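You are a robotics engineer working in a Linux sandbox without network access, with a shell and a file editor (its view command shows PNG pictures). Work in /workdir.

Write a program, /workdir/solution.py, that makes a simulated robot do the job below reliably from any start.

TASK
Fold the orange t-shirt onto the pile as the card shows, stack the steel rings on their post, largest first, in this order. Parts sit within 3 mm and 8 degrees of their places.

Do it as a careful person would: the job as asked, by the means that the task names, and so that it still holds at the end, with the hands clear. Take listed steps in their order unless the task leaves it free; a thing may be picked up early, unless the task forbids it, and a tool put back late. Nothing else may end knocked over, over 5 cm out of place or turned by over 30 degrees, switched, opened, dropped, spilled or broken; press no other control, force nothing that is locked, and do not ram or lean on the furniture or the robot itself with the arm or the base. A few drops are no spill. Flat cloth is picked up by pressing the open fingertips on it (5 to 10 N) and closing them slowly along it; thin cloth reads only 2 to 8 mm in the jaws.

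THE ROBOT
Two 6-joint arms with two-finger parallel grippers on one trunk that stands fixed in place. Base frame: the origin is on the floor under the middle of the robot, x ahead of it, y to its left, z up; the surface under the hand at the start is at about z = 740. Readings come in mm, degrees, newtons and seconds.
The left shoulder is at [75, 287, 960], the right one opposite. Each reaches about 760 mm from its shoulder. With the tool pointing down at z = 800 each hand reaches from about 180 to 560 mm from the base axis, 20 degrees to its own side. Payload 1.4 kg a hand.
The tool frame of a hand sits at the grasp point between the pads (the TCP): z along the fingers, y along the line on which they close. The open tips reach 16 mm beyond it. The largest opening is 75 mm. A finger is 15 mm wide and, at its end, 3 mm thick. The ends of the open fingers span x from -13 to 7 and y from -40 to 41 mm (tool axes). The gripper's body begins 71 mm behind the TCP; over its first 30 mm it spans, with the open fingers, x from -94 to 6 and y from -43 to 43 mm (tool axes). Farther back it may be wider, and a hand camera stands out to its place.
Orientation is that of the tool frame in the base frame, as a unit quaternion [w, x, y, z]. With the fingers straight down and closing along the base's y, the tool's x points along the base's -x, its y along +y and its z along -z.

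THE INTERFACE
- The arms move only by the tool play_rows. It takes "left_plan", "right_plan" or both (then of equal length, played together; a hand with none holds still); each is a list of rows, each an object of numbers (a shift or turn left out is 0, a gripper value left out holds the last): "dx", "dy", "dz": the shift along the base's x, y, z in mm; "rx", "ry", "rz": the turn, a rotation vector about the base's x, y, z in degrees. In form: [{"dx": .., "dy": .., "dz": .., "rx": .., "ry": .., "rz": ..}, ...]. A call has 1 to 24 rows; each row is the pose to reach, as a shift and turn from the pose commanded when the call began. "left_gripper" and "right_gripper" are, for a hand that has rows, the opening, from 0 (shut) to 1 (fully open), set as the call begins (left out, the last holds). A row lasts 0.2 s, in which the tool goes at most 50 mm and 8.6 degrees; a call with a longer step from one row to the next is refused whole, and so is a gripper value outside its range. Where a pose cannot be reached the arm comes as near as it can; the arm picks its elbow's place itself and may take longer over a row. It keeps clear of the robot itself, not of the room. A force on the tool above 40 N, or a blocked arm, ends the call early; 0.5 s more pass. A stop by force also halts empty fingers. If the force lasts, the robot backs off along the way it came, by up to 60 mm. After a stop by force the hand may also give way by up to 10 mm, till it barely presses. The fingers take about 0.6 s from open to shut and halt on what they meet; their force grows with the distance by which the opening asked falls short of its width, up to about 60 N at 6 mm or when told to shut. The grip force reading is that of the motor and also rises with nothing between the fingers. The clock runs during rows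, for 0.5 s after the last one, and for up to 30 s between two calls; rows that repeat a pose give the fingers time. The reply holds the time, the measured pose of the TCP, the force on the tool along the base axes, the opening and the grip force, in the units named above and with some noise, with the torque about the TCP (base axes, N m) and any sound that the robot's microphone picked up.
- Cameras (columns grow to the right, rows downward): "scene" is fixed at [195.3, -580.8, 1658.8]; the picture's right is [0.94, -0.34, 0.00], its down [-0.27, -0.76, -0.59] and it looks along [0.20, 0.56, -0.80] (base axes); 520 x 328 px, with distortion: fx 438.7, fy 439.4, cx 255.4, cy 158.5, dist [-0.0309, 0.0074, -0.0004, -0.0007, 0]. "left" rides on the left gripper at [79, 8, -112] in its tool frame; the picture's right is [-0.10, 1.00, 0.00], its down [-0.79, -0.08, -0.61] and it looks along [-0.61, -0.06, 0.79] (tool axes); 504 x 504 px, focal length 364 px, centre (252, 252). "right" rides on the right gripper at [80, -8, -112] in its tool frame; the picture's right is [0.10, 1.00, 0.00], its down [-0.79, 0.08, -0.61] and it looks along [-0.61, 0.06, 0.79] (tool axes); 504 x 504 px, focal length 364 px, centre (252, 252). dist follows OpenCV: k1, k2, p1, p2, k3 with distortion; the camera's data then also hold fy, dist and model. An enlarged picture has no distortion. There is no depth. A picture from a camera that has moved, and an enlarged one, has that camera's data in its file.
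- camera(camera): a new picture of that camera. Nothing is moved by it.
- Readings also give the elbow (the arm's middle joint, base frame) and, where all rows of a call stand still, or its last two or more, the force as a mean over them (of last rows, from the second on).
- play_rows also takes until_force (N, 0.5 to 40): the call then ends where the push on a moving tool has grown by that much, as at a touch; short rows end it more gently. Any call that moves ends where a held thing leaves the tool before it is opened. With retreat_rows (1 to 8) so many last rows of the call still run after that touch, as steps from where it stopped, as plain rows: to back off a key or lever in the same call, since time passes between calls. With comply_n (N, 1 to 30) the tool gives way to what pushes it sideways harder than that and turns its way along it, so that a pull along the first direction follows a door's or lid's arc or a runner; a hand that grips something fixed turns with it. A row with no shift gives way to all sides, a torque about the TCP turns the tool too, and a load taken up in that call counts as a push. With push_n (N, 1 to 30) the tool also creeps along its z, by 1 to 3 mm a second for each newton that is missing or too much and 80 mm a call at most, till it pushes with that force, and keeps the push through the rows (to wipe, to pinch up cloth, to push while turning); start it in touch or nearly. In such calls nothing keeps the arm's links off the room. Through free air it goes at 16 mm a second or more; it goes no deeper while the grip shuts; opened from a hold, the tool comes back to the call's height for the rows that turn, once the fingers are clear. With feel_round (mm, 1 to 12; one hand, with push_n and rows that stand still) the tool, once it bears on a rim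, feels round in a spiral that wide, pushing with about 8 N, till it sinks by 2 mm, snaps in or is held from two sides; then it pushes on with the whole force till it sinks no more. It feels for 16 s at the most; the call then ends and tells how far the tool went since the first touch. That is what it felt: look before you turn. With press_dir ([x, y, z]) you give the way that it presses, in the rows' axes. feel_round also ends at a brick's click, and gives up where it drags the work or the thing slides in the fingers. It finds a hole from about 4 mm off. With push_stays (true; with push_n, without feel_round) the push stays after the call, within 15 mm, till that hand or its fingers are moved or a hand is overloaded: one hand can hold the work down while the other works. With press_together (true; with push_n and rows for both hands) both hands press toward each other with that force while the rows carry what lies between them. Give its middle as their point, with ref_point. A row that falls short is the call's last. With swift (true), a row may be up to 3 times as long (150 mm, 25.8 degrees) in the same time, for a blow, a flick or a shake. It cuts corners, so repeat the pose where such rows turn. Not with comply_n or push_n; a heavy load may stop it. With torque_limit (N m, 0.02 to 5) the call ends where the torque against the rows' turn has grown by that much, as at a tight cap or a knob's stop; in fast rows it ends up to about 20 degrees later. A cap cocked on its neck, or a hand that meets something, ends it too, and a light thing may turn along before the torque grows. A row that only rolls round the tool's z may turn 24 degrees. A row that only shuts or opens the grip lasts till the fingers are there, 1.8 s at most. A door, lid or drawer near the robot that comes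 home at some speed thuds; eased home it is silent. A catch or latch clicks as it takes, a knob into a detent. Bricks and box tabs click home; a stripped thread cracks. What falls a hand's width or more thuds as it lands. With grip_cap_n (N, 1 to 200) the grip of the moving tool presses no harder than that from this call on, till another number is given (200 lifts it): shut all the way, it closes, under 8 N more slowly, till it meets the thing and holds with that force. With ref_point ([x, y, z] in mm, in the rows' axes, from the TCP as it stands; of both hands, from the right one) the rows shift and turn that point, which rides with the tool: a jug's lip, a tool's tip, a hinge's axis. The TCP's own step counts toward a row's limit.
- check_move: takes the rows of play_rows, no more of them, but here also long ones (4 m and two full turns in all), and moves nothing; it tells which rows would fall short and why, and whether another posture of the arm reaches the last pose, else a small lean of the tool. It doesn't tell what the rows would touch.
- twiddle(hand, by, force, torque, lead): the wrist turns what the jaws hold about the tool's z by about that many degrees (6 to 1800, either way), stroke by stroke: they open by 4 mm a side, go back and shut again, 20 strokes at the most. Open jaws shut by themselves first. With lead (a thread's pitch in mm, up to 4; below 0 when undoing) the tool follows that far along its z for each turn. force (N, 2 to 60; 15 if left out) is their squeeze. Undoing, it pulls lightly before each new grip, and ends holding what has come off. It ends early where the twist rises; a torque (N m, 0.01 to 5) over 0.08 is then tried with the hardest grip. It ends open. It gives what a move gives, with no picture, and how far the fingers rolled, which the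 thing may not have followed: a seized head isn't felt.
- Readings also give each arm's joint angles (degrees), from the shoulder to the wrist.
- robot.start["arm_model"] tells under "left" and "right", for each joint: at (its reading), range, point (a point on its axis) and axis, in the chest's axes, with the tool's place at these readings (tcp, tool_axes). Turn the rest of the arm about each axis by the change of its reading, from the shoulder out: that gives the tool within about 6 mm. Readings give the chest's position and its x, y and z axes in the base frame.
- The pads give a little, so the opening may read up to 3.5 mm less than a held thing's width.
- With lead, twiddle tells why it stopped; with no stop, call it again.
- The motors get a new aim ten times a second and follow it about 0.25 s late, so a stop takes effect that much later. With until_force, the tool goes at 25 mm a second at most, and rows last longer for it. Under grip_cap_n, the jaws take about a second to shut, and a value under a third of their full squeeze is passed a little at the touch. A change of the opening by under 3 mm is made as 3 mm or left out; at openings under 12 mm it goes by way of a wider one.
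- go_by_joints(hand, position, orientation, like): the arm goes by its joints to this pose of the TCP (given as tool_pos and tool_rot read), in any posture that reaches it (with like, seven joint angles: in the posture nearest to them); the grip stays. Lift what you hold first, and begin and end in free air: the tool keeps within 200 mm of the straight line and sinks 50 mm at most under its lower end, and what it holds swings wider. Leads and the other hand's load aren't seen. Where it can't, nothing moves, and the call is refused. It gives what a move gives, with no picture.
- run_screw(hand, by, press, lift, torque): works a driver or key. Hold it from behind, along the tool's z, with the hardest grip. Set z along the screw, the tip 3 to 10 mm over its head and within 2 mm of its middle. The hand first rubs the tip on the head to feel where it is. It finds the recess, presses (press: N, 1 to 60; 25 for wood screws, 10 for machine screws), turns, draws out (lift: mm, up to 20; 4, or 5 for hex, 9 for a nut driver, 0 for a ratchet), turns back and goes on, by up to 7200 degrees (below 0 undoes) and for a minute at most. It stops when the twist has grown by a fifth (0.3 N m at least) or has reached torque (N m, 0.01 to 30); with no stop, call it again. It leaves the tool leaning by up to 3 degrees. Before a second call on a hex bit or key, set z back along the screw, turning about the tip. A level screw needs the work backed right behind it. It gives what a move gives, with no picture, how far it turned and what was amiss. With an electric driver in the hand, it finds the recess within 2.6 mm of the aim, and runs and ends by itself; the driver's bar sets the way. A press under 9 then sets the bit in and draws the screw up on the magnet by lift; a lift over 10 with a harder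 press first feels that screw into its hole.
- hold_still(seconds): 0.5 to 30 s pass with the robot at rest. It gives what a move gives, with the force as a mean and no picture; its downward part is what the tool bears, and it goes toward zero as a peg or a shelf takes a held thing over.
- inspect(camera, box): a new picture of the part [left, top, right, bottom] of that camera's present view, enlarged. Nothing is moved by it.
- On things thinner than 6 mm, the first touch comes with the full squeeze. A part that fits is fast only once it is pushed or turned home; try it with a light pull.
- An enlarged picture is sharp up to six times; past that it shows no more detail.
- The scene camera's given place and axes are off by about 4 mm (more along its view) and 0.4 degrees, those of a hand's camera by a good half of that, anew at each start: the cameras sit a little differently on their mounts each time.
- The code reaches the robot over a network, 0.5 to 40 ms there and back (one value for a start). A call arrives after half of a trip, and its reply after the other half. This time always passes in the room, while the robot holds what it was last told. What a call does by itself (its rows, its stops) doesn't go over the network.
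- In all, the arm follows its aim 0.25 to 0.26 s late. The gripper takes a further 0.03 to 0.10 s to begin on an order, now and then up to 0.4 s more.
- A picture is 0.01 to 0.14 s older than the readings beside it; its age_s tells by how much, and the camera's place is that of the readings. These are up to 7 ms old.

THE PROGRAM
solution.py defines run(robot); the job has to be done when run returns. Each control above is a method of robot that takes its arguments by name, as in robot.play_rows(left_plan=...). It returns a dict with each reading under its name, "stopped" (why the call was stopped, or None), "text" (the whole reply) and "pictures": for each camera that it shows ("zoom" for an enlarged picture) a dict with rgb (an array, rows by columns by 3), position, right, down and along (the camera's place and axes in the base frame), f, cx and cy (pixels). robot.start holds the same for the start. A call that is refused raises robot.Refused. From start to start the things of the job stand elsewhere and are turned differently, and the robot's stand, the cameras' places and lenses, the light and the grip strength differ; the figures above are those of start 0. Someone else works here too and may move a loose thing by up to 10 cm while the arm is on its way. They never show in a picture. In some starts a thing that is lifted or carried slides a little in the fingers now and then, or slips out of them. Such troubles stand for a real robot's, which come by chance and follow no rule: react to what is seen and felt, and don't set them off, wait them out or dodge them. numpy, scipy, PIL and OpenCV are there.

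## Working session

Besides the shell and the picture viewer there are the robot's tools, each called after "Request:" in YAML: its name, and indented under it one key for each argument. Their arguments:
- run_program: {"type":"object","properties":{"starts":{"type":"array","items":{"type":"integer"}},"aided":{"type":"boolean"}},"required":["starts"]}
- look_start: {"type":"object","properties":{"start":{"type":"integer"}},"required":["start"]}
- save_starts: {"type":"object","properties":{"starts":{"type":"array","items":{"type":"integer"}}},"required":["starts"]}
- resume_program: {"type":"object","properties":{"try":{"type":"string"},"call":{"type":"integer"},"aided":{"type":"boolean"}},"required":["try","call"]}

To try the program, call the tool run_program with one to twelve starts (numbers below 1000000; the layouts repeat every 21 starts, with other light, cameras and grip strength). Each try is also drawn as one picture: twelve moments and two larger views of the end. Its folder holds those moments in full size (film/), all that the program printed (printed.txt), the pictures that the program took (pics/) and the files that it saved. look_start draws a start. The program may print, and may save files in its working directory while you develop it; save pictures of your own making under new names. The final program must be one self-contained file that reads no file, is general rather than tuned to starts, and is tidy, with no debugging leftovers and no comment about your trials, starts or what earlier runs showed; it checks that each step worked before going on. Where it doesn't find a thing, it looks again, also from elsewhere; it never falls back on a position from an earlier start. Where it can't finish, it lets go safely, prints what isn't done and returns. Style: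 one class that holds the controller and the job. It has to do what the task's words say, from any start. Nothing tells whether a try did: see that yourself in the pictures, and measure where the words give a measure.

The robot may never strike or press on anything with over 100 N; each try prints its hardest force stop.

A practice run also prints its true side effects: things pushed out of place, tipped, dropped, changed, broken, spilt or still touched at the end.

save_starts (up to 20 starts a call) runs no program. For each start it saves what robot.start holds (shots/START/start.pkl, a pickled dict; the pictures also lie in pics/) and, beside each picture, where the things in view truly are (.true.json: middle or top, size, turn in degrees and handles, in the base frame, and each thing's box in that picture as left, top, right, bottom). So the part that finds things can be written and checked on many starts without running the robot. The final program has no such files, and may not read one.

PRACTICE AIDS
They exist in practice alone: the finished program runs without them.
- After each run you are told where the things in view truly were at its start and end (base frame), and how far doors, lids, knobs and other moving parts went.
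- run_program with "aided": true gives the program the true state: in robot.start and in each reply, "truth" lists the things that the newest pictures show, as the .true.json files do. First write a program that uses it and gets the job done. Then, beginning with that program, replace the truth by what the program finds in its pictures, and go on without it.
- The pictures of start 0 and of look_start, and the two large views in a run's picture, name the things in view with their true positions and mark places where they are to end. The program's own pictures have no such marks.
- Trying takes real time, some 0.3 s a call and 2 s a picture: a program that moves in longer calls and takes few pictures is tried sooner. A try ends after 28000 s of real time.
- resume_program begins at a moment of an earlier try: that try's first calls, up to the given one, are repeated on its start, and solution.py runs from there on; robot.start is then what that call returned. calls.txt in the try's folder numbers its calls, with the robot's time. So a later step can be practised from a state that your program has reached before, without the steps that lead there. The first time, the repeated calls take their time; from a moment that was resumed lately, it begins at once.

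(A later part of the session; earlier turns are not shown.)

```bash
cd /workdir; cat src/35_fold.py; cat dev/c.py dev/c3.py dev/base.py dev/r2.py; cat mkc.sh mk.sh ed.py
```

```text
    # ---------------------------------------------------------- folding

    def overview(self, y):
        """A picture of the table's left side from high up, with the left hand's camera."""
        self.travel({'left': (vec(375, y, 1045), turn([0, -10, 0]) @ attitude(90, 0, -27))}, 0, hold=1, point=TCP)
        self.settle(['left'], 4, 1)
        return self.corrected(self.look('left'), *self.skew)

    def scene(self):
        rows, columns = self.robot.start['pictures']['scene']['rgb'].shape[:2]
        return self.look('scene', (0, 0, columns, rows))

    def find_shirt(self):
        """Finds the spread shirt, and from its known shape how the left camera truly sits."""
        self.travel({hand: (vec(200, 520 * SIDE[hand], 1000), attitude(50 * SIDE[hand])) for hand in HANDS}, 0)
        scene = self.scene()
        rough, score = self.locate(scene, SHIRT, TABLE + 3)
        self.skew = np.zeros((2, 3))
        view = self.overview(rough[1] / 2 + 125 if score > 0.3 else 250)
        pose, score = self.locate(view, SHIRT, TABLE + 3)
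        if score < 0.4:
            raise Unfinished('the spread shirt was not found')
        views = [view, scene] if apart(pose, rough) < 60 else [view]
        self.shirt, self.skew = self.fit_outline(views, SHIRT, TABLE + 3, [pose, rough])
        left, right = self.cuff(1), self.cuff(-1)
        if left is None or right is None:
            raise Unfinished('the sleeves were not found')
        yaw = heading(left - right) - 90
        pose = self.ahead(vec(*(left + right)[:2] / 2, yaw), -CUFF[0])
        self.shirt, self.skew = self.fit_outline([view], SHIRT, TABLE + 3, [self.shirt], known=pose)
        return right

    def over(self, place):
        """A picture of the pile from high up, with the right hand's camera."""
        self.park('left')
        self.travel({'right': (flat(place) + (-10, -85, 1010), turn([0, -10, 0]) @ attitude(-90, 0, -33))},
                    0, hold=1, point=TCP)
        return self.look('right')

    def find_pile(self):
        """Finds the pile by its print, and notes the place from which it is seen well."""
        for y in (-175, -265, -85, -175):
            self.perch = self.print_in(self.over(vec(290, y)), PILE_TOP)
            seen = None if self.perch is None else self.print_in(self.over(self.perch), PILE_TOP)
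            if seen is not None:
                self.pile = self.ahead(seen, PRINT_BACK)
                return self.park('right')
        raise Unfinished('the pile was not found')

    def over_cuff(self, side, share=0.0):
        """The left hand's attitude across a cuff, as it has turned with a share of the fold."""
        along = self.frame(self.shirt)[1][:, 0]
        return turn(along * side * -25 * share) @ attitude(self.shirt[2] + side * SLANT * (1 - 2 * share))

    def cuff(self, side):
        """Takes the left hand over a cuff, and gives the middle of its edge as seen from there."""
        (origin, axes), rot, spot = self.frame(self.shirt), self.over_cuff(side), CUFF * (1, side)
        place = origin + axes[:, :2] @ spot + side * -17 * rot[:, 1]
        if apart(self.aim('left')[0], place) > 40:
            self.rise('left', TABLE + 85)
            self.travel({'left': (place + 85 * UP, rot)}, 30, give=LEVEL)
        self.move({'left': (place + 26 * UP, rot)}, 30, pace=20, hold=1, give=LEVEL)
        self.settle(['left'], 4, 1)
        return self.fit_part(self.look('left'), SHIRT, self.shirt, spot)

    def follow_shirt(self):
        view = self.overview(self.shirt[1] / 2 + 125)
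        self.shirt = self.fit_outline([view], SHIRT, TABLE + 3, [self.shirt], 30)[0]
        return view

    def measure(self, pose, size, height, aside):
        """Pose and size of the folded shirt that lies about here, and its rim."""
        view = self.overview(pose[1] + aside)
        points = self.ground(view, self.rim(view), TABLE + height)
        points = points[(points[:, 1] > self.pile[1] + 135) & (points[:, 0] < 715) & (points[:, 0] > 140)]
        if len(points) < 200:
            raise Unfinished('the shirt was lost from sight')
        return *self.fit_box(points, pose[2], size), points

    def pinch(self, hands, width, slide, force, steps):
        """Shuts the jaws, which bear on the cloth, in steps while the hands slide on by so much."""
        starts = {hand: self.aim(hand) for hand in hands}
        for share in np.linspace(0, 1, steps + 1)[1:]:
            self.follow({hand: [(self.at_level(hand, place + slide * share) + (slide[2] / steps - 1) * UP, rot)]
                         for hand, (place, rot) in starts.items()}, width * (1 - share), int(share),
                        give=LEVEL, force=force * (SLIDING * unit(flat(slide)) - UP))
        if max(self.opening(hand) for hand in hands) > 14:
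            self.grip(hands, 0, 2)
        return [hand for hand in hands if self.opening(hand) > 1.4]

    def fold_side(self, side, cuff):
        """Pinches a cuff and lays it on the shirt's middle, so that the whole side folds in with it."""
        hand, width, (origin, axes) = 'left', 30, self.frame(self.shirt)
        along, out, level = axes[:, 0], side * axes[:, 1], 21 + 3 * side
        beyond = side * self.over_cuff(side)[:, 1]
        self.touch_down({hand: (cuff - beyond * (2 + width / 2) + 2 * UP, self.over_cuff(side))}, 5, LEVEL)
        if not self.pinch([hand], width, -beyond * width / 2, 5, 2):
            self.let_go([hand], FREE, width)
            return False
        start = cuff - beyond * (2 + width)
        ahead, aside = CUFF - (2 + width) * vec(beyond @ along, beyond @ out)
        end, path = origin + (ahead + 8) * along + (STRIP[1] + 15 - aside) * out, []
        for share in np.linspace(0, 1, 16)[1:]:
            rise, way = np.sin(np.pi * share), (1 - np.cos(np.pi * share)) / 2
            path.append((start + (end - start) * way - 20 * rise ** 2 * along
                         + (2 + (level - 2) * way + 47 * rise) * UP, self.over_cuff(side, share)))
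        self.follow({hand: path}, give=LEVEL)
        held = self.opening(hand) > 0.8
        self.let_go([hand], self.o['sweep'] * side * unit(flat(self.over_cuff(side, 1)[:, 1])) + self.o['cuffup'] * UP, 24)
        return held

    def let_go(self, hands, sweep, width):
        """Opens the jaws, smooths down what they held with a sweep of the fingertips, and lifts them."""
        self.grip(hands, width)
        ways = [sweep * share for share in np.linspace(0, 1, int(np.linalg.norm(sweep) / 14) + 2)[1:]]
        ways += [sweep + height * UP for height in (6, 22, 45, 75)]
        self.follow({hand: [(self.aim(hand)[0] + way, self.aim(hand)[1]) for way in ways] for hand in hands},
                    give=(1.2, 1.2, 2))

    def shove(self, hand, yaw, start, end, spin=0.0, force=8):
        """Slides and spins the cloth under a hand's open fingertips."""
        self.travel({hand: (start + 90 * UP, attitude(yaw))}, OPEN, give=LEVEL)
        self.move({hand: (start + 45 * UP, attitude(yaw))}, pace=25, give=LEVEL)
        self.touch_down({hand: (start + 5 * UP, attitude(yaw))}, force, LEVEL)
        count = int(max(abs(spin) / 8, apart(start, end) / 14)) + 1
        path = [(self.at_level(hand, start + (end - start) * share) - UP, attitude(yaw + spin * share))
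                for share in np.linspace(0, 1, count + 1)[1:]]
        drag = SLIDING * flat(end - start) / max(apart(start, end), abs(spin) * 0.65, 1)
        self.follow({hand: path}, hold=1, give=LEVEL, force=force * (drag - UP))
        self.move({hand: (flat(self.pose(hand)[0]) + (start[2] + 90) * UP, None)}, pace=30, give=LEVEL)

    def slide(self, start, end, spin=0.0, force=8):
        """Shoves the shirt on the table with the left hand."""
        yaw = (self.bearing('left', start) + self.bearing('left', end) - spin) / 2
        self.shove('left', yaw if abs(spin) > 45 else max(yaw - 70, -90 - spin / 2), start, end, spin, force)

    def pair(self, pose, ahead, height, spread, tilt=0.0, pitch=29.0):
        """Poses for both hands side by side, their jaws closing along a frame's x."""
        origin, axes = self.frame(pose)
        return {hand: (origin + axes @ place, axes @ turn([0, lean, 0]) @ attitude(-90 * SIDE[hand], 0, back))
                for hand, *place, lean, back in zip(HANDS, *np.broadcast_arrays(ahead, spread, height, tilt, pitch))}

    def carry(self, pairs, **options):
        return self.follow({hand: [pair[hand] for pair in pairs] for hand in HANDS}, give=LEVEL, **options)

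    def corner(self, hand, edge, half, inset, level, facing=1):
        """Where this hand should hold the end of a cloth that lies about at a frame: along and across it."""
        view, (origin, axes), flip = self.look(hand), self.frame(edge), vec(facing, SIDE[hand])
        along, across = np.arange(-55, 125), np.arange(half + 55, half - 80, -1)
        points = np.dstack(np.meshgrid(along * flip[0], across * flip[1], level + 4, indexing='ij'))
        cloth = self.sample(self.cloth(view), self.project(view, origin + points @ axes.T)) > 0.5
        if not 0.1 < cloth.mean() < 0.9:
            return vec(0, half - inset) * flip
        cloth[-1], cloth[:, -1] = True, True
        ends, sides = along[cloth.argmax(0)], across[cloth.argmax(1)]
        end = np.clip(np.percentile(ends[:-1], 20), -55, 55)
        side = max(np.median(sides[abs(along - end - 48) < 18]) - inset, across[-12])
        return vec(min(np.median(ends[abs(across - side) < 10]), end + 25), side) * flip

    def take_edge(self, edge, half, inset, width, outside, hands=HANDS):
        """Takes an end of the cloth near its corners; the outer finger of each hand gathers it.

        Gives for each hand where it holds the cloth, along and across, and at what level it has met the table."""
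        spots, held = {hand: vec(0, SIDE[hand] * (half - inset), 4) for hand in HANDS}, {}

        def poses(height):
            ends, sides, levels = np.transpose(list(spots.values()))
            both = self.pair(edge, ends + width / 2 - outside, levels + height + 1, sides, -3)
            return {hand: both[hand] for hand in hands}

        for hand, target in poses(91).items():
            self.travel({hand: target}, width, give=LEVEL)
        for _ in range(3):
            self.move(poses(34), width, pace=20, hold=1, give=LEVEL)
            self.settle(hands, 4, 1)
            for hand in hands:
                spots[hand][:2] = self.corner(hand, edge, half, inset, spots[hand][2])
            for last in (False, True):
                done, astray = self.touch_down(poses(0), 4, LEVEL), 0
                for hand in hands if done else ():
                    tip = self.pose(hand)[0]
                    spots[hand][2] = np.clip(tip[2] - TABLE - 3, -6, 16)
                    if not last:
                        spots[hand][1] = self.corner(hand, edge, half, inset, spots[hand][2])[1]
                        astray = max(astray, abs(spots[hand][1] - self.local(edge, tip)[1]))
                if last or done and astray < 8:
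                    break
                self.move(poses(36), pace=12, hold=1, give=LEVEL)
            slide = self.frame(edge)[1] @ vec(0.28, 0, -0.01) * width
            for hand in self.pinch(hands, width, slide, 4, int(width / 16)):
                held[hand] = vec(*self.local(edge, self.pose(hand)[0]), spots[hand][2])
            hands, width = [hand for hand in hands if hand not in held], min(width + 6, OPEN)
            if not hands:
                return held
            self.grip(hands, width)
            self.move_by(hands, 30 * UP, pace=15, hold=1, give=LEVEL)
        raise Unfinished('the shirt could not be pinched')

    def fold_hem(self, hem, half):
        """Lifts the hem, which draws the collar within reach, and lays it on the shoulders."""
        held, lift, start = self.take_edge(hem, half, 25, 38, 2), 280, 46
        ends, sides, levels = np.transpose([held[hand] for hand in HANDS])
        spread = sides + (2, -2)
        self.carry([self.pair(hem, ends + (start - ends) * share, levels + 3 + lift * share, spread, -25 * share)
                    for share in np.linspace(0, 1, 11)[1:]])
        shoulders, leaf = LENGTH - 196, 154
        end = shoulders - self.o['short'] + vec(4, -4)
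        spine = end - leaf
        path = [self.pair(hem, start + (spine - start) * share, levels + lift + (leaf - lift) * share, spread, -25)
                for share in (0.25, 0.5, 0.75, 1)]
        path += [self.pair(hem, spine + leaf * np.sin(angle), levels + 22 + (leaf - 22) * np.cos(angle) ** 1.5,
                           spread, -25) for angle in np.linspace(0, 0.9, 8)[1:]]
        self.carry(path + [self.pair(hem, end - 30, levels + 62, spread, -25)], hold=1)
        ends, sides = np.transpose([self.corner(hand, self.ahead(hem, shoulders), half, 25, level, -1)
                                    for hand, level in zip(HANDS, levels)])
        spread = sides.mean() + vec(0.5, -0.5) * np.clip(np.ptp(sides), np.ptp(spread) - 2, np.ptp(spread) + 6)
        ends = end + ends.mean() + np.clip(ends - ends.mean(), -4, 4)
        self.carry([self.pair(hem, ends - back, levels + height, spread, -25)
                    for back, height in ((20, 54), (10, 44), (3, 35), (0, 29))])
        self.let_go(HANDS, 8 * UP - 10 * self.frame(hem)[1][:, 0], 34)

    def pitches(self):
        """How far the hands lean apart over the pile: the farther right it lies, the more the left one does."""
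        return vec(*(np.interp(self.pile[1], (-230, -130), span) for span in ((42, 30), (19, 29))))

    def over_pile(self, ahead, height, spread, tilt=0.0):
        """Poses for both hands at a height over the pile."""
        return self.pair(self.pile, ahead, PILE_TOP - TABLE + height, spread, tilt, self.pitches())

    def sight_pile(self):
        """Finds the pile from close by, with the hands posed as they will be when they lay the shirt on it."""
        for _ in range(2):
            for hand, target in self.over_pile(-PRINT_BACK, 85, vec(56, -56)).items():
                self.travel({hand: target}, OPEN, give=LEVEL)
            self.move(self.over_pile(-PRINT_BACK, 36, vec(56, -56)), pace=20, hold=1, give=LEVEL)
            seen = [self.print_in(dict(self.look(hand), on_hand=False), PILE_TOP) for hand in HANDS]
            self.move_by(HANDS, 70 * UP, give=LEVEL)
            if all(pose is not None for pose in seen):
                yaw = (seen[0][2] + seen[1][2] + self.pile[2]) / 3.6
                self.pile = self.ahead(vec(*(seen[0] + seen[1])[:2] / 2, yaw), PRINT_BACK)
                return self.park('left')
            self.find_pile()

    def left_behind(self, hand, edge):
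        """Whether cloth still lies on the table where this hand has lifted an end of it."""
        view, (origin, axes) = self.look(hand), self.frame(edge)
        under = np.dstack(np.meshgrid(np.arange(-26, -3, 2), SIDE[hand] * np.arange(-16, 18, 2), 5))
        points = origin + (under + (*self.local(edge, self.pose(hand)[0]), 0)) @ axes.T
< truncated lines 250-269 >
...ld first, which brings its front up."""
        o = self.o
        bite, low = o['bite'], o['low']
        ends, spread = self.take_collar(collar, half, bite)
        taken = bite - 6
        hang, start = length - taken, taken + 45
        self.carry([self.pair(collar, ends + (start - ends) * share, 76 + hang * share, spread, -3 - 17 * share)
                    for share in np.linspace(0, 1, 10)[1:]])
        spread, near, end = spread - spread.mean(), o['near'], length / 2 - taken - 2
        here, there = self.ahead(collar, start), self.ahead(self.pile, near)
        self.carry([self.pair(here + (there - here) * share, 0, hang + 76, spread, -20 + 10 * share,
                              29 + (self.pitches() - 29) * share)
                    for share in (1 - np.cos(np.linspace(0, np.pi, 19)[1:])) / 2], hold=3)
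        path = [self.over_pile(near, hang + 34 - 11 * k, spread, -10 + 2.5 * k) for k in (1, 2, 3, 4)]
        path += [self.over_pile(end + (near - end) * rest ** 1.6, low + (hang - 10 - low) * rest ** 1.15, spread,
                                o['lean'] * (1 - rest)) for rest in np.linspace(1, 0, 19)[1:]]
        self.carry(path)
        self.let_go(HANDS, (taken + o['open'] / 2) * self.frame(self.pile)[1][:, 0] + o['up'] * UP, o['open'])

    def ahead(self, pose, distance):
        return pose + distance * vec(*self.frame(pose)[1][:2, 0], 0)

    def fold_sides(self):
        cuff = self.find_shirt()
        for side in (-1, 1):
            for _ in range(4):
                if cuff is not None and self.fold_side(side, cuff):
                    break
                cuff = self.cuff(side)
            else:
                raise Unfinished('a sleeve could not be folded in')
            if side < 0:
                self.follow_shirt()
            cuff = None

    def fold_shirt(self):
        self.bend, o = 52, self.o
        self.find_pile()
        self.fold_sides()
        strip, size, _ = self.measure(self.ahead(self.shirt, LENGTH / 2), STRIP, 5, 5)
        hem = self.ahead(strip, -size[0] / 2)
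        way = vec(235 - hem[0], max(-75, min(140 - hem[1], 0)), 0)
        press = self.frame(self.ahead(hem, 228))[0]
        self.slide(press, press + way)
        strip, size, _ = self.measure(strip + way, STRIP, 5, 5)
        self.fold_hem(self.ahead(strip, -size[0] / 2), size[1] / 2)
        self.park('right')
        packet, size, _ = self.measure(strip, PILE, 10, 35)
        for tried in range(3):
            spin = -1.15 * packet[2] if tried else -194 - packet[2]
            place = vec(405, 200, TABLE)
            if tried and abs(packet[2]) < 12 and abs(packet[0] - 395) < 35:
                break
            self.slide(self.frame(packet)[0], place, spin, 10)
            packet, size, rim = self.measure(flat(place), PILE, 10, 35)
        ends = np.percentile(self.local(packet, rim)[:, 0], (2, 95)) + (6, 0)
        self.sight_pile()
        self.turn_over(self.ahead(packet, ends[0]), ends[1] - ends[0], size[1] / 2)
        self.bend = 35
class C(Dev):
    k=0; tag=''
    def T(s):
        t=s.truth('orange t-shirt'); s.lastT=t or getattr(s,'lastT',None); return s.lastT
    def tl(s,pose=None):
        t=s.T(); P=np.array(t['own_corners']+[t['neck']],float)
        if pose is not None: P[:,:2]=s.local(pose,P)
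        return (P-[0,0,740]).astype(int).tolist(),'top',t['top_z']-740
    def keep(s,name,view):
        s.k+=1; pickle.dump(dict(view,rgb=view['rgb'].astype(np.uint8),truth=s.state.get('truth'),poses={h:s.pose(h) for h in HANDS},shirt=s.shirt,pile=s.pile),open(f'v{s.k:03d}_{name}.pkl','wb'))
    def look(s,c,box=None):
        v=Job.look(s,c,box); s.keep(s.tag+c,v); return v
    def snapshot(s,name,hands=HANDS):
        ims=[s.cam(h)['rgb'][:330] for h in hands]; save(name+'.png',np.vstack(ims)[::-1,::-1])
    def top(s,view,name,z,xs=(150,710),ys=(0,450),base=740,marks=()):
        im=s.from_above(view,view['rgb'],z,xs,ys)[0].clip(0,255).astype(np.uint8).copy()
        for pose,outline in marks:
            o,ax=s.frame(pose); P=o[:2]+outline@ax[:2,:2].T-[xs[0],ys[0]]; cv2.polylines(im,[np.int32(P[:,::-1])],True,(0,0,255),1)
        im=im[::-1,::-1].copy(); cv2.putText(im,f"top {s.T()['top_z']-base:.0f}",(5,len(im)-8),0,.9,(0,0,255),2); save(name+'.png',im)
    no=0
    def overview(s,y):
        v=Job.overview(s,y); s.top(v,f'o{s.no}',748); print(f'o{s.no}',*s.tl()); s.no+=1; return v
    def follow_shirt(s):
        v=Job.follow_shirt(s); P=s.local(s.shirt,s.ground(v,s.rim(v),745)); P=P[(P[:,1]<0)&(P[:,1]>-200)]
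        print('  shirt',s.shirt,'fold',[int(-P[abs(P[:,0]-u)<8,1].min(initial=0)) for u in (20,140,260,340,400)]); return v
    def measure(s,*a):
        p,z,r=Job.measure(s,*a); P=s.local(p,r); P=P[abs(P[:,1])<190]
        us=np.linspace(-z[0]/2+20,z[0]/2-35,5)
        print('  box',p,z,'ends',np.percentile(P[:,0],(1,99)),'L',[int(P[abs(P[:,0]-u)<8,1].max(initial=0)) for u in us],'R',[int(-P[abs(P[:,0]-u)<8,1].min(initial=0)) for u in us]); return p,z,r
    def fit_part(s,v,outline,pose,spot):
        r=Job.fit_part(s,v,outline,pose,spot); print('  cuff',r if r is None else s.local(pose,r)-spot); return r
    def true_pose(s):
        t=s.T(); c=np.array(t['own_corners']); o=(c[0]+c[1])/2; return A(*o[:2],heading(t['neck']-o))
    def fit_outline(s,*a,**k):
        r=Job.fit_outline(s,*a,**k); print('  outline',r[0],r[1].ravel()); return r
    def take_edge(s,*a):
        r=Job.take_edge(s,*a); s.snapshot(s.tag+'0'); print('  held',r,*s.tl(a[0])); return r
    def left_behind(s,*a):
        r=Job.left_behind(s,*a); print('  behind',a[0],r); return r
    def sight_pile(s):
        Job.sight_pile(s); print('pile2',s.pile,'true',s.tp,'err',s.local(s.tp,s.pile),round(s.pile[2]-s.tp[2],1))
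    def brief(s,tag,hands):
        print(f'  [{s.n}] {tag} t={s.state["clock"]} rt={time.time()-s.t0:.0f}',*[f"| {s.pose(h)[0]} e{s.miss(h)} z{s.pose(h)[1][:2,2].round(1)} Fz{s.state[h+'_force'][2]} o{s.opening(h)}" for h in hands])
    def touch_down(s,t,*a,**k):
        r=Job.touch_down(s,t,*a,**k); s.brief(f'down {list(s.drag.values())}',t); return r
    def pinch(s,t,*a):
        if s.tag in('h','t'): s.snapshot(s.tag+'p')
        r=Job.pinch(s,t,*a); s.brief('shut',t)
        return r
    def corner(s,*a):
        r=Job.corner(s,*a); print('  corner',r,end=''); return r
    def shove(s,*a):
        Job.shove(s,*a); print('  shoved',a); s.brief('up',[a[0]])
    def fold_hem(s,hem,*a):
        s.check('hem'); s.tag='h'; s.ref=hem; r=Job.fold_hem(s,hem,*a); s.tag=''; return r
    def turn_over(s,*a):
        s.check('turn'); s.tag='t'; s.ref=s.tp; s.ref0=a[0]; print('  turn',a); r=Job.turn_over(s,*a); s.tag=''; return r
    def carry(s,*a,**k):
        r=Job.carry(s,*a,**k); s.brief('carried',HANDS)
        if len(a[0])==3 and k.get('hold') and s.tag=='t': s.nl=getattr(s,'nl','')+'l'; s.snapshot('t'+s.nl); print('  lifted',*s.tl(s.ref0))
        if k.get('hold')==3: s.snapshot('t1'); print('  hang',*s.tl(s.ref))
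        return r
    def let_go(s,hands,*a):
        s.brief('laid',hands)
        if len(hands)==2:
            s.snapshot(s.tag+'2'); print('  laid',*s.tl(s.ref))
        Job.let_go(s,hands,*a)
        if len(hands)==2: s.snapshot(s.tag+'3'); print('  freed',*s.tl(s.ref))
    def fold_side(s,side,cuff):
        r=Job.fold_side(s,side,cuff); s.cam('left'); print('  turned',side,r,*s.tl(s.shirt)); return r
    def rect(s,tag):
        s.cam('right'); t=s.T(); print(' ',tag,'top',t['top_z']-782,s.local(s.tp,np.array(t['corners'])).astype(int).tolist(),'neck',s.tl(s.tp)[0][4])
    def pat(s):
        o,ax=s.frame(s.pile); h='right'; s.park('left'); rot=attitude(s.pile[2]-90*0,0,0)
        for u,v in s.o['pats']:
            p=o+ax@(u,v,66)
            s.travel({h:(p+45*UP,rot)},OPEN,give=LEVEL); Job.touch_down(s,{h:(p,rot)},5,LEVEL); z=s.pose(h)[0][2]; s.move({h:(p+45*UP,rot)},pace=30,give=LEVEL); s.rect(f'pat {u} {v} z{z:.0f}')
    rn=0
    def over(s,place):
        v=Job.over(s,place)
        if s.tag!='p':
            x,y=s.pile[:2].astype(int); s.top(v,f'res{s.rn}',800,(x-170,x+170),(y-170,y+170),782); s.rn+=1
            t=s.T(); print('RESULT rect',s.local(s.tp,np.array(t['corners'])).astype(int).tolist(),'own',*s.tl(s.tp),'pile',s.tp)
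        return v
    rec=[]
    def drive(s,goals,width=None,hold=0,force=FREE):
        q0={h:s.joints(h) for h in goals}; l0=dict(s.load); r=Job.drive(s,goals,width,hold,force)
        for h in goals: s.rec.append(dict(n=s.n,h=h,q0=q0[h],way=np.array(goals[h]),hold=hold,force=s.load[h],before=l0[h],sent=s.sent[h],q=s.joints(h),ok=r,F=s.state[h+'_force'],sag=s.sag(h,goals[h][-1],s.load[h])))
        return r
    def print_in(s,*a):
        r=Job.print_in(s,*a); print('  print',r); return r
    def find_pile(s):
        s.tag='p'; Job.find_pile(s); s.tag=''; print('pile',s.pile,'true',s.tp,'err',s.local(s.tp,s.pile),round(s.pile[2]-s.tp[2],1))
    def call(s,name,**a):
        r=Dev.call(s,name,**a)
        for t in r.get('truth',[]):
            if t['name'].startswith('folded') and t['centre'][2]>765: s.tp=A(*t['centre'][:2],t['yaw']+90)
        return r
    def side_view(s):
        x,y=s.pile[:2]; s.park('right'); s.travel({'left':(A(x+10,y+200,825),attitude(-90,0,35))},OPEN,hold=1); save('side.png',s.cam('left')['rgb'][60:400][::-1,::-1])

import traceback
def run(robot):
    quiet(); b=C(robot); k=startno()//21%12
    b.o=dict(short=(50,60)[k%2],bite=(60,70)[k//2%2],lean=(28,10,28)[k%3],low=(26,26,40)[k%3],up=(0,0,-10)[k%3],open=(30,50)[k//6],near=(-112,-122)[k//3%2],
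             sweep=(45,60,32)[k//4],cuffup=(0,6)[(k+k//2)%2],pats=((60,0),(-10,0),(-75,0))); print(b.o)
    try:
        try: b.fold_shirt(); b.bend=52; b.over(b.perch); b.pat(); b.over(b.perch); b.side_view()
        except Unfinished as e: print('UNFINISHED',e); b.let_go(HANDS,FREE,60)
        b.__class__=R2; b.bend=35; print('RINGS',b.n,b.state['clock'])
        try: b.stack_rings(); print('RINGS DONE',b.state['clock'])
        except Unfinished as e: print('UNFINISHED',e)
    except Exception: print(traceback.format_exc())

# ---------------------------------------------------------------- dev
import os,sys,time,pickle
np.set_printoptions(precision=1, suppress=True, linewidth=170)
A=vec; rv=turn
def quiet(): sys.stdout=open('log.txt','w',buffering=1)
def startno(): return int(os.getcwd().split('start')[1].split('_')[0])
def save(name,rgb): cv2.imwrite(name,np.ascontiguousarray(rgb[...,::-1]))
def proj(pic,P):
    d=np.atleast_2d(P)-pic['position']
    z=d@pic['along']; x=d@pic['right']/z; y=d@pic['down']/z
    if 'dist' in pic:
        k1,k2,p1,p2,k3=pic['dist']; r2=x*x+y*y; g=1+k1*r2+k2*r2**2+k3*r2**3
        x,y=x*g+2*p1*x*y+p2*(r2+2*x*x),y*g+p1*(r2+2*y*y)+2*p2*x*y
    return np.c_[pic['f']*x+pic['cx'],pic.get('fy',pic['f'])*y+pic['cy']]
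class Dev(Job):
    n=0; t0=time.time()
    def call(s,name,**a):
        r=Job.call(s,name,**a); s.n+=1
        if r.get('stopped'): print('STOP',s.n,r['stopped'])
        ex={k:v for k,v in r.items() if not k.startswith(('left_','right_','chest','stop','hardest')) and 'joints allow' not in k and 'own' not in k and k not in('clock','text','pictures','truth','arm_model','taken')}
        if ex: print('NOTE',s.n,str(ex)[:300])
        return r
    def cam(s,c): return s.call('camera',camera=c)['pictures'][c]
    def zoom(s,box,c='scene'): return s.call('inspect',camera=c,box=[int(b) for b in box])['pictures']['zoom']
    def tcp(s,h): return np.array(s.state[h+'_tool_pos'],float)
    def truth(s,name):
        for t in s.state.get('truth',[]):
            if t['name']==name: return t
    def log(s,tag,h='left'):
        st=s.state; p,R=s.pose(h); g,G=s.pose(h,s.goal[h])
        print(f"[{s.n}] {tag} t={st['clock']} rt={time.time()-s.t0:.0f} tip={p} err={p-g} {turn_of(R@G.T)} z={R[:,2].round(2).tolist()} F={st[h+'_force']} o={st[h+'_opening']}",flush=True)
    def check(s,name):
        d={k:v for k,v in s.__dict__.items() if k!='robot'}; d['state']={k:v for k,v in s.state.items() if k!='pictures'}
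        pickle.dump(d,open(f'ck_{name}.pkl','wb')); print('CHECK',name,s.n)
    @classmethod
    def resume(c,robot,path):
        s=c.__new__(c); s.__dict__.update(pickle.load(open(path,'rb'))); s.robot=robot; s.state.update(robot.start); return s
H='right'
class R2(Dev):
    def keep(s,name,view): 
        s.k+=1; pickle.dump(dict(view,rgb=view['rgb'].astype(np.uint8),rot=s.pose(H)[1],truth=s.state.get('truth'),post=s.post,opening=s.opening(H)),open(f'v{s.k:03d}_{name}.pkl','wb'))
    def look(s,c,box=None):
        v=Job.look(s,c,box); s.keep('zoom' if box else c,v); return v
    def tr(s,size): return [A(*t['centre'],t['tilt']) for t in s.state.get('truth',[]) if 'ring' in t['name'] and t['size'][0]==size]
    def survey(s,vp):
        Job.survey(s,vp); print('survey',s.plate,[(int(r['size']),r['centre'][:2].astype(int).tolist(),round(float(r['score']),2)) for r in s.loose])
    def fit_ring(s,v,size,*a):
        r=Job.fit_ring(s,v,size,*a); print(f'  ring v{s.k}',r[0],r[1],round(r[2],2),'true',s.tr(size)); return r
    def fit_plate(s,*a):
        r=Job.fit_plate(s,*a); print('  plate',r[0],np.degrees(r[1][:2,2]),round(r[2],2)); return r
    def sight_hole(s,size):
        r=Job.sight_hole(s,size)
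        if r: t=s.tr(size); print('  HOLE mouth',r[0],'way',r[1],'tilt',r[2],'miss',s.miss(H),'F',s.state['right_force'],'TOP',t and t[0][:3]+r[1]-6*UP)
        return r
    def best_grasp(s,ring):
        r=Job.best_grasp(s,ring); print('PICK',ring['size'],ring['centre'],r[0],r[1],round((heading(r[2][:,1])-90-s.bearing(r[0],ring['centre'])+180)%360-180)); return r
    def pick_ring(s,ring):
        r=Job.pick_ring(s,ring); s.log(f'picked {r}',r[0] if r else H); return r
    def touch_down(s,t,*a,**k):
        Job.touch_down(s,t,*a,**k)
        for h in t: s.log('down',h)
    def is_stacked(s,*a):
        r=Job.is_stacked(s,*a); s.log(f'STACKED {a} {r}',H); return r
def run(robot):
    quiet(); b=R2(robot); b.k=0
    b.park('left'); b.travel({H:(A(300,-200,990),attitude(0))},0); b.cam(H); T=b.state['truth']; b.cam('scene')
    t=max([t for t in T+b.state['truth']+robot.start['truth'] if t['name'].startswith('folded')],key=lambda t:t['centre'][2]); b.pile=(A(*t['centre'][:2],0),rv([0,0,t['yaw']+90]))
    try: b.stack_rings()
    except Unfinished as e: print('UNFINISHED',e)
#!/bin/bash
cd /workdir; ./mk.sh src/00_head.py src/10_motion.py src/20_sight.py src/30_cloth_sight.py src/35_fold.py src/40_rings.py dev/base.py dev/c.py "$@"
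#!/bin/bash
cd /workdir; cat "$@" > solution.py; python3 -m py_compile solution.py
def sub(path,a,b,n=1):
    s=open(path).read(); assert s.count(a)>=1,(path,a); open(path,'w').write(s.replace(a,b) if n==0 else s.replace(a,b,n))
def cut(path,start,end,new):
    s=open(path).read(); i=s.index(start); j=s.index(end,i) if end else len(s); open(path,'w').write(s[:i]+new+s[j:])
H,M,V,S,F,R,C='src/00_head.py','src/10_motion.py','src/20_sight.py','src/30_cloth_sight.py','src/35_fold.py','src/40_rings.py','dev/c.py'
```

```bash
cd /workdir; sed -n 238,275p src/35_fold.py; echo ------; cat src/40_rings.py
```

```text
            self.move_by(HANDS, 70 * UP, give=LEVEL)
            if all(pose is not None for pose in seen):
                yaw = (seen[0][2] + seen[1][2] + self.pile[2]) / 3.6
                self.pile = self.ahead(vec(*(seen[0] + seen[1])[:2] / 2, yaw), PRINT_BACK)
                return self.park('left')
            self.find_pile()

    def left_behind(self, hand, edge):
        """Whether cloth still lies on the table where this hand has lifted an end of it."""
        view, (origin, axes) = self.look(hand), self.frame(edge)
        under = np.dstack(np.meshgrid(np.arange(-26, -3, 2), SIDE[hand] * np.arange(-16, 18, 2), 5))
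        points = origin + (under + (*self.local(edge, self.pose(hand)[0]), 0)) @ axes.T
        return self.sample(self.cloth(view), self.project(view, points)).mean() > 0.25

    def take_collar(self, collar, half, bite):
        """Lifts the shoulders with the hem pinched to them. A hand that has the hem alone lays it back and bites again."""
        held, hands = {}, HANDS
        for _ in range(3):
            held.update(self.take_edge(collar, half, 35, bite, 6, hands))
            ends, sides, levels = np.transpose([held[hand] for hand in HANDS])
            self.carry([self.pair(collar, ends + 9 * k, levels + 6 + 22 * k, sides + (2, -2), -3) for k in (1, 2, 3)],
                       hold=1)
            hands = [hand for hand in HANDS if self.left_behind(hand, collar) or self.opening(hand) < 1]
            if not hands:
                return ends + 27, sides + (2, -2)
            back = vec(*[hand in hands for hand in HANDS]) * 16
            self.carry([self.pair(collar, ends + back + 4 * k, levels + 14 + 18 * k, sides, -3) for k in (2, 1, 0)])
            self.let_go(hands, FREE, 30)
        raise Unfinished('the folded shirt could not be picked up')

    def turn_over(self, collar, length, half):
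        """Hangs the packet from its shoulders and lays it on the pile, fold first, which brings its front up."""
        o = self.o
        bite, low = o['bite'], o['low']
        ends, spread = self.take_collar(collar, half, bite)
        taken = bite - 6
        hang, start = length - taken, taken + 45
        self.carry([self.pair(collar, ends + (start - ends) * share, 76 + hang * share, spread, -3 - 17 * share)
------

    # ---------------------------------------------------------- seeing rings

    @staticmethod
    def ring_edges(centre, size, eye, rot=np.eye(3), count=48):
        """The rim and the hole on a ring's top face, and its lower rim where it faces the eye."""
        toward = (eye - centre) @ rot
        bearing = np.arctan2(toward[..., 1:2], toward[..., :1])
        whole = np.linspace(0, 2 * np.pi, count, endpoint=False)
        angle = bearing + np.r_[whole, whole[::2], np.linspace(-1, 1, count // 4)]
        radius = np.repeat([size / 2, HOLE / 2, size / 2], [count, count // 2, count // 4])
        level = np.repeat([THICK / 2, -THICK / 2], [count + count // 2, count // 4]) + 0 * angle
        points = np.stack([radius * np.cos(angle), radius * np.sin(angle), level], -1)
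        tangents = np.stack([-np.sin(angle), np.cos(angle), 0 * angle], -1)
        return centre[..., None, :] + points @ rot.T, tangents @ rot.T

    def fit_ring(self, view, size, guesses, spread):
        """The best of the guessed centres, refined: centre, tilt, and how well it fits."""
        scores = self.evidence(view, self.grain(view), *self.ring_edges(guesses, size, view['eye']))

        def outline(x):
            return self.traced(view, *self.ring_edges(x[:3], size, view['eye'], turn([*x[3:], 0]), 96))

        x, share = self.snap(self.tones(view), outline, np.r_[guesses[scores.argmax()], 0, 0],
                             spread, (6, 3, 2, 2), 0.03)
        return x[:3], x[3:], share

    @staticmethod
    def blueness(view):
        rgb = cv2.GaussianBlur(view['rgb'], (0, 0), 0.7)
        return (rgb[..., 2] - rgb[..., 0]) / (rgb[..., 2] + rgb[..., 0] + 30)

    def rough_plate(self, view):
        """Centre and turn of the largest blue patch on the table that is about the plate's size."""
        count, labels, stats, _ = cv2.connectedComponentsWithStats(
            cv2.morphologyEx((self.blueness(view) > 0.25).astype(np.uint8), cv2.MORPH_CLOSE, np.ones((5, 5))))
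        for i in 1 + np.argsort(-stats[1:, 4]):
            points = self.ground(view, np.argwhere(labels == i)[:, ::-1], PLATE_TOP)[:, :2]
            centre, sides, angle = cv2.minAreaRect(points.astype(np.float32))
            if np.abs(vec(*sides) - PLATE).max() < 12:
                return vec(*centre, PLATE_TOP), angle
        return None

    def fit_plate(self, view, centre, axes, doubt):
        """The post's foot, the plate's axes and how well they fit, all as this camera reads them."""
        run = np.linspace(-0.47, 0.47, 30)[:, None]
        ways = [turn([0, 0, 90 * k])[:, 0] for k in range(4)]
        points = PLATE * np.vstack([run * way + np.cross(way, UP) / 2 for way in ways])
        tangents = np.repeat(ways, len(run), 0)

        def outline(x):
            rot = turn(x[3:]) @ axes
            return self.traced(view, x[:3] + points @ rot.T, tangents @ rot.T)

        x, share = self.snap(self.blueness(view), outline, np.r_[centre, 0, 0, 0],
                             vec(15, 15, 10, doubt, doubt, 2 * doubt), (36, 16, 6, 3, 2), 0.05, falling=True)
        return x[:3], turn(x[3:]) @ axes, share

    def rings_in(self, view, plate):
        """What looks like a loose ring in a view from above, each with the clutter around it."""
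        rgb, places, seen = self.from_above(view, view['rgb'], TABLE + THICK, (300, 790), (-540, 200))
        grain = self.grain(dict(rgb=rgb)) * seen[..., None]
        x, y = np.meshgrid(*[np.arange(-36, 37)] * 2)
        double, radii = 2 * np.arctan2(y, x), np.arange(13, 33)

        def circle(radius):
            band = np.exp(-2 * (np.hypot(x, y) - radius) ** 2)
            return sum(cv2.filter2D(grain[..., k], -1, band * part(double) / band.sum())
                       for k, part in enumerate((np.cos, np.sin)))

        scores = np.dstack([circle(radius) for radius in radii]) + 0.4 * circle(HOLE / 2)[..., None]
        best, rings = scores.max(2) * (apart(places, plate) > 38), []
        while best.max() > 0.6:
            peak = np.unravel_index(best.argmax(), best.shape)
            size = min(RINGS, key=lambda size: abs(np.log(size / 2 / radii[scores[peak].argmax()])))
            rings.append(dict(centre=places[peak] - UP * THICK / 2, size=size, score=best.max()))
            best[apart(places, places[peak]) < size / 2 + 12] = 0
        clutter = self.clutter(rgb, places, seen, plate, rings)
        for ring in rings:
            others = apart(clutter, ring['centre']) > ring['size'] / 2 + 2
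            ring['clutter'] = clutter[others] - flat(ring['centre'])
        return rings

    @staticmethod
    def clutter(rgb, places, seen, plate, rings):
        """Points on all that isn't bare table, each at the height that it may reach."""
        tone = np.log(cv2.GaussianBlur(rgb, (0, 0), 2) + 10)
        tone -= np.median(tone[seen & (places[..., 0] > 430) & (places[..., 0] < 680)], axis=0)
        odd = ((np.ptp(tone, axis=2) > 0.13) | (tone.mean(2) < -1.0)) & seen
        tops = TALL * cv2.morphologyEx(odd.astype(np.uint8), cv2.MORPH_OPEN, np.ones((9, 9)))
        known = [(ring['centre'], ring['size'] / 2, TABLE + THICK) for ring in rings]
        known += [(plate, 40, PLATE_TOP), (plate, RINGS[0] / 2, PLATE_TOP + 36), (plate, 7, PLATE_TOP + POST)]
        for centre, radius, _ in known:
            tops[apart(places, centre) < radius + 18] = 0
        for centre, radius, top in known:
            tops[apart(places, centre) < radius] = top
        points = np.dstack([places[..., :2], tops])[::5, ::5].reshape(-1, 3)
        return points[points[:, 2] > 0]

    def survey(self, viewpoints):
        """Looks over the post and the rings with the right hand's camera."""
        self.park('left')
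        views = []
        for x, y in viewpoints:
            self.travel({'right': (vec(x, y, 975), attitude(0))}, 0, hold=1)
            view = self.look('right')
            plate = self.rough_plate(view)
            views.append((view, plate))
            self.plate = self.plate or plate
        self.loose = [] if self.plate is None else [
            ring for view, plate in views for ring in self.rings_in(view, (plate or self.plate)[0])]

    # --------------------------------------------------------- stacking rings

    def room(self, place, rot, width, clutter):
        """The least gap between the hand, with its fingertips at a place, and what stands around."""
        shell = [(x, side * (width / 2 + 3 + 0.3 * back), 16 - back) for back in np.linspace(0, 87, 8)
                 for x in (7, -3 - 0.45 * back, -13 - 0.93 * back) for side in (1, -1)]
        shell += [(x, y, -71) for x in (-94, -44, 6) for y in (-25, 0, 25)]
        shell += [(x, y, z) for x in (30, 62, 98) for y in (-26, 0, 26) for z in (-95, -130)]
        points = place + (shell - TIP) @ rot.T
        centre, axes = self.frame(self.pile)
        pile = [centre + axes @ (u, v, TALL + 10 - TABLE) for u in np.linspace(-125, 125, 26)
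                for v in np.linspace(-105, 105, 22)]
        things = np.vstack([clutter, pile])
        things = things[apart(things, place) < 200]
        gaps = np.maximum(apart(points[:, None], things), points[:, None, 2] - things[:, 2])
        return gaps.min(initial=100)

    def grasp_for(self, hand, centre, size, clutter, leans=LEANS, bend=48):
        """Room, lean and attitude of the most upright grasp that the hand has room for."""
        place, bearing, best = flat(centre) + (TABLE + 3) * UP, self.bearing(hand, centre), None
        for lean in leans:
            for swing in (0, 20, -20, 40, -40, 60, -60, 80, -80, 100, -100):
                rot = attitude(bearing + swing, 0, lean)
                if self.can_reach(hand, place, rot, bend):
                    grasp = self.room(place, rot, min(size + 22, OPEN), clutter), lean, rot
                    if grasp[0] > 12:
                        return grasp
                    best = grasp if best is None or grasp[0] > best[0] + 2 else best
        return best

    def best_grasp(self, ring):
        """Hand, lean and attitude for taking a ring; the right hand, upright, if it can."""
        clutter, options = ring['clutter'] + flat(ring['centre']), []
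        for hand in ('right', 'left'):
            grasp = (self.grasp_for(hand, ring['centre'], ring['size'], clutter)
                     or self.grasp_for(hand, ring['centre'], ring['size'], clutter, LEANS[-2:], 36))
            if grasp:
                options.append((grasp[1] + 10 * (hand == 'left') + 5 * max(12 - grasp[0], 0), hand, *grasp[1:]))
            if options and options[0][0] < 10:
                break
        if not options:
            raise Unfinished('a ring lies out of reach')
        return min(options, key=lambda option: option[0])[1:]

    def ring_near(self, hand, size, centre, span):
        """The ring of this size that lies on the table about here, as the hand's camera sees it."""
        steps = np.linspace(-span, span, 2 * span // 3 * 2 + 1)
        guesses = flat(centre) + [(x, y, TABLE + THICK / 2) for x in steps for y in steps]
        found, _, share = self.fit_ring(self.look(hand), size, guesses, vec(6, 6, 5, 4, 4))
        return found if share > 0.5 and abs(found[2] - TABLE - THICK / 2) < 26 else None

    def holds(self, hand, size):
        return abs(self.opening(hand) - size + 1.5) < 3.5

    @staticmethod
    def tips_for(centre, lean, rot, height=0):
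        """Where the fingertips hold a ring on the table, or the place this high on their way to it."""
        low = flat(centre + rot @ (TIP - (-4 + 0.12 * lean, 0, 12))) + (TABLE + 0.17 * lean) * UP
        return low + rot[:, 2] * height / rot[2, 2]

    def pick_ring(self, ring):
        """Takes a ring off the table, looking at it on the way down. Gives the hand and its lean."""
        size = ring['size']
        for _ in range(3):
            hand, lean, rot = self.best_grasp(ring)
            self.park('right' if hand == 'left' else 'left')
            self.travel({hand: (self.tips_for(ring['centre'], lean, rot, CARRY - TABLE), rot)},
                        min(size + 22, OPEN), hold=1)
            centre = self.ring_near(hand, size, ring['centre'], 45)
            if centre is None:
                return None
            ring['centre'] = centre
            if self.can_reach(hand, self.tips_for(centre, lean, rot), rot):
                break
        self.move({hand: (self.tips_for(centre, lean, rot, 32), rot)}, pace=25, hold=1)
        self.settle([hand], 5, 1)
        centre = self.ring_near(hand, size, centre, 18)
        if centre is not None:
            self.touch_down({hand: (self.tips_for(centre, lean, rot), rot)}, 2)
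            self.grip([hand], 0, 2)
            if not self.holds(hand, size):
                self.grip([hand], min(size + 22, OPEN), 2)
        self.rise(hand)
        return (hand, lean) if self.holds(hand, size) else None

    def bring_near(self, ring, hand, lean):
        """Puts the held ring down left of the pile, where the right hand can take it upright."""
        size = ring['size']
        tops = [(other['centre'], TABLE + THICK) for other in self.loose if other['size'] != size]
        clutter = np.array([flat(centre) + (x, y, top) for centre, top in tops + [(self.plate[0], TALL)]
                            for x in (-30, 0, 30) for y in (-30, 0, 30)])
        spots = [vec(x, self.pile[1] + y, TABLE + THICK / 2)
                 for x in range(280, 440, 30) for y in range(165, 320, 30)]
        for spot in sorted(spots, key=lambda spot: apart(spot, self.plate[0])):
            if apart(clutter, spot).min() < 60:
                continue
            down = self.grasp_for(hand, spot, size, clutter, [lean])
            up = self.grasp_for('right', spot, size, clutter, [0], 56)
            if down and up and min(down[0], up[0]) > 12:
                break
        else:
            raise Unfinished('no free place to take a ring afresh')
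        place, rot = self.tips_for(spot, lean, down[2]), down[2]
        self.travel({hand: (flat(place) + CARRY * UP, rot)})
        if not self.holds(hand, size):
            return False
        self.move({hand: (place + 25 * UP, rot)}, pace=25)
        self.touch_down({hand: (place, rot)}, 2)
        self.grip([hand], min(size + 22, OPEN), 2)
        self.rise(hand)
        ring.update(centre=spot, clutter=clutter - flat(spot))
        return True

    def sight_post(self):
        """Finds the post from close by, in the attitude in which the rings will go onto it."""
        foot, angle = self.plate
        grasps = (self.grasp_for('right', foot, RINGS[0], np.zeros((0, 3)), [0], bend) for bend in (56, 48, 36))
        rot = next(filter(None, grasps), (0, 0, attitude(self.bearing('right', foot))))[2]
        self.travel({'right': (flat(foot) + CARRY * UP, rot)}, OPEN, hold=1)
        foot, angle = self.rough_plate(self.look('right')) or self.plate
        self.move({'right': (foot + (POST + 14) * UP, rot)}, pace=25, hold=1)
        view = self.look('right', CLOSE_UP)
        foot, angle = self.rough_plate(view) or (foot, angle)
        foot, axes, share = self.fit_plate(view, foot, turn([0, 0, angle]), 4)
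        self.rise('right')
        if share < 0.6:
            raise Unfinished('the post was not found')
        self.plate, self.post = (foot, angle), (foot, axes, rot)

    def sight_hole(self, size):
        """The lower mouth of the held ring's hole in the tool, the way from it to the post's top,
        and the ring's tilt against the plate."""
        view = self.look('right', CLOSE_UP)
        tcp, rot = self.pose('right', point=TCP)
        foot, axes, plate_share = self.fit_plate(view, *self.post[:2], 1.5)
        guesses = tcp + [(x, y, z) for x in range(-22, 12) for y in range(-4, 5) for z in range(0, 26)] @ rot.T
        centre, tilt, ring_share = self.fit_ring(view, size, guesses, vec(4, 4, 4, 5, 5))
        if min(plate_share, ring_share) < 0.4:
            return None
        normal = turn([*tilt, 0])[:, 2]
        mouth = centre - normal * THICK / 2
        level = turn(np.degrees(np.cross(axes[:, 2], UP)))
        self.post = foot, axes, self.post[2]
        return ((mouth - tcp) @ rot, level @ (foot + POST * axes[:, 2] - mouth),
                np.degrees(np.cross(normal, axes[:, 2])))

    def line_up(self, size, rot):
        """Brings the held ring's hole just over the post, by sight. Gives the gap that is left."""
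        hand, mouth = 'right', vec(-5, 0, 18)
        self.move({hand: (self.post[0] + (POST + 18) * UP, rot)}, pace=20, point=mouth, hold=1)
        for tried in range(8):
            seen = self.sight_hole(size) if self.holds(hand, size) else None
            if seen is None:
                return None
            mouth, way, tilt = seen
            if tried and -11 < way[2] and np.hypot(*way[:2]) < 1 + 0.15 * tried:
                return -way[2]
            if not tried and np.linalg.norm(tilt) > 3:
                rot = turn(tilt * min(1, 10 / np.linalg.norm(tilt))) @ rot
            place = self.pose(hand, point=mouth)[0] + way + (6 if tried else 8) * UP
            self.goal[hand] = self.solve(hand, place, rot, self.goal[hand], mouth)
            self.alight([hand])
        return None

    def thread_ring(self, size, seat):
        """Lowers the held ring over the post and leaves it at its seat."""
        hand, (foot, _, rot) = 'right', self.post
        self.travel({hand: (flat(foot) + CARRY * UP, rot)})
        for _ in range(4):
            gap = self.line_up(size, rot) if self.holds(hand, size) else None
            if gap is not None:
                self.nudge(hand, -(gap + 18) * UP)
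                seen = self.sight_hole(size) if self.holds(hand, size) else None
                if seen is not None and seen[1][2] > 7 and np.hypot(*seen[1][:2]) < 3.5:
                    self.nudge(hand, flat(seen[1]) - max(POST - seat - seen[1][2], 1) * UP, 8)
                    self.grip([hand], min(size + 16, OPEN), 2)
            self.rise(hand)
            if not self.holds(hand, size):
                break

    def is_stacked(self, size, seat):
        """Whether a ring of this size lies level on the post at its seat."""
        foot, axes, rot = self.post
        self.move({'right': (foot + (POST + 28) * UP, rot)}, OPEN, hold=1)
        view = self.look('right', CLOSE_UP)
        foot, axes, _ = self.fit_plate(view, foot, axes, 1.5)
        place = foot + (seat + THICK / 2) * axes[:, 2]
        guesses = place + [(x, y, 0) for x in range(-3, 4) for y in range(-3, 4)]
        centre, _, share = self.fit_ring(view, size, guesses, vec(3, 3, 3, 3, 3))
        self.rise('right')
        return share > 0.45 and np.linalg.norm(centre - place) < 6

    def stack_ring(self, size, seat):
        def promise(ring):
            return ring['score'] - 0.3 * sum(apart(ring['centre'], place) < 30 for place in self.missed)

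        ring = max((ring for ring in self.loose if ring['size'] == size), key=promise, default=None)
        if ring is None:
            return False
        self.missed.append(ring['centre'])
        for _ in range(3):
            grasp = self.pick_ring(ring)
            if grasp is None:
                return False
            if grasp == ('right', 0):
                self.thread_ring(size, seat)
                if not self.holds('right', size):
                    return self.is_stacked(size, seat)
            if not self.bring_near(ring, *grasp):
                return False
        return False

    def stack_rings(self):
        viewpoints = [[(400, -80), (400, -260)], [(430, -170), (370, 0), (380, -330)]]
        for tried in range(2):
            if self.plate is None:
                self.survey(viewpoints[tried])
        if self.plate is None:
            raise Unfinished('the post was not found')
        self.sight_post()
        for count, size in enumerate(RINGS):
            self.missed = []
            for tried in range(6):
                if self.stack_ring(size, count * THICK):
                    break
                self.survey(viewpoints[tried % 2])
            else:
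                raise Unfinished(f'the {size:.0f} mm ring is not on the post')
            self.loose = [ring for ring in self.loose if ring['size'] != size]
```

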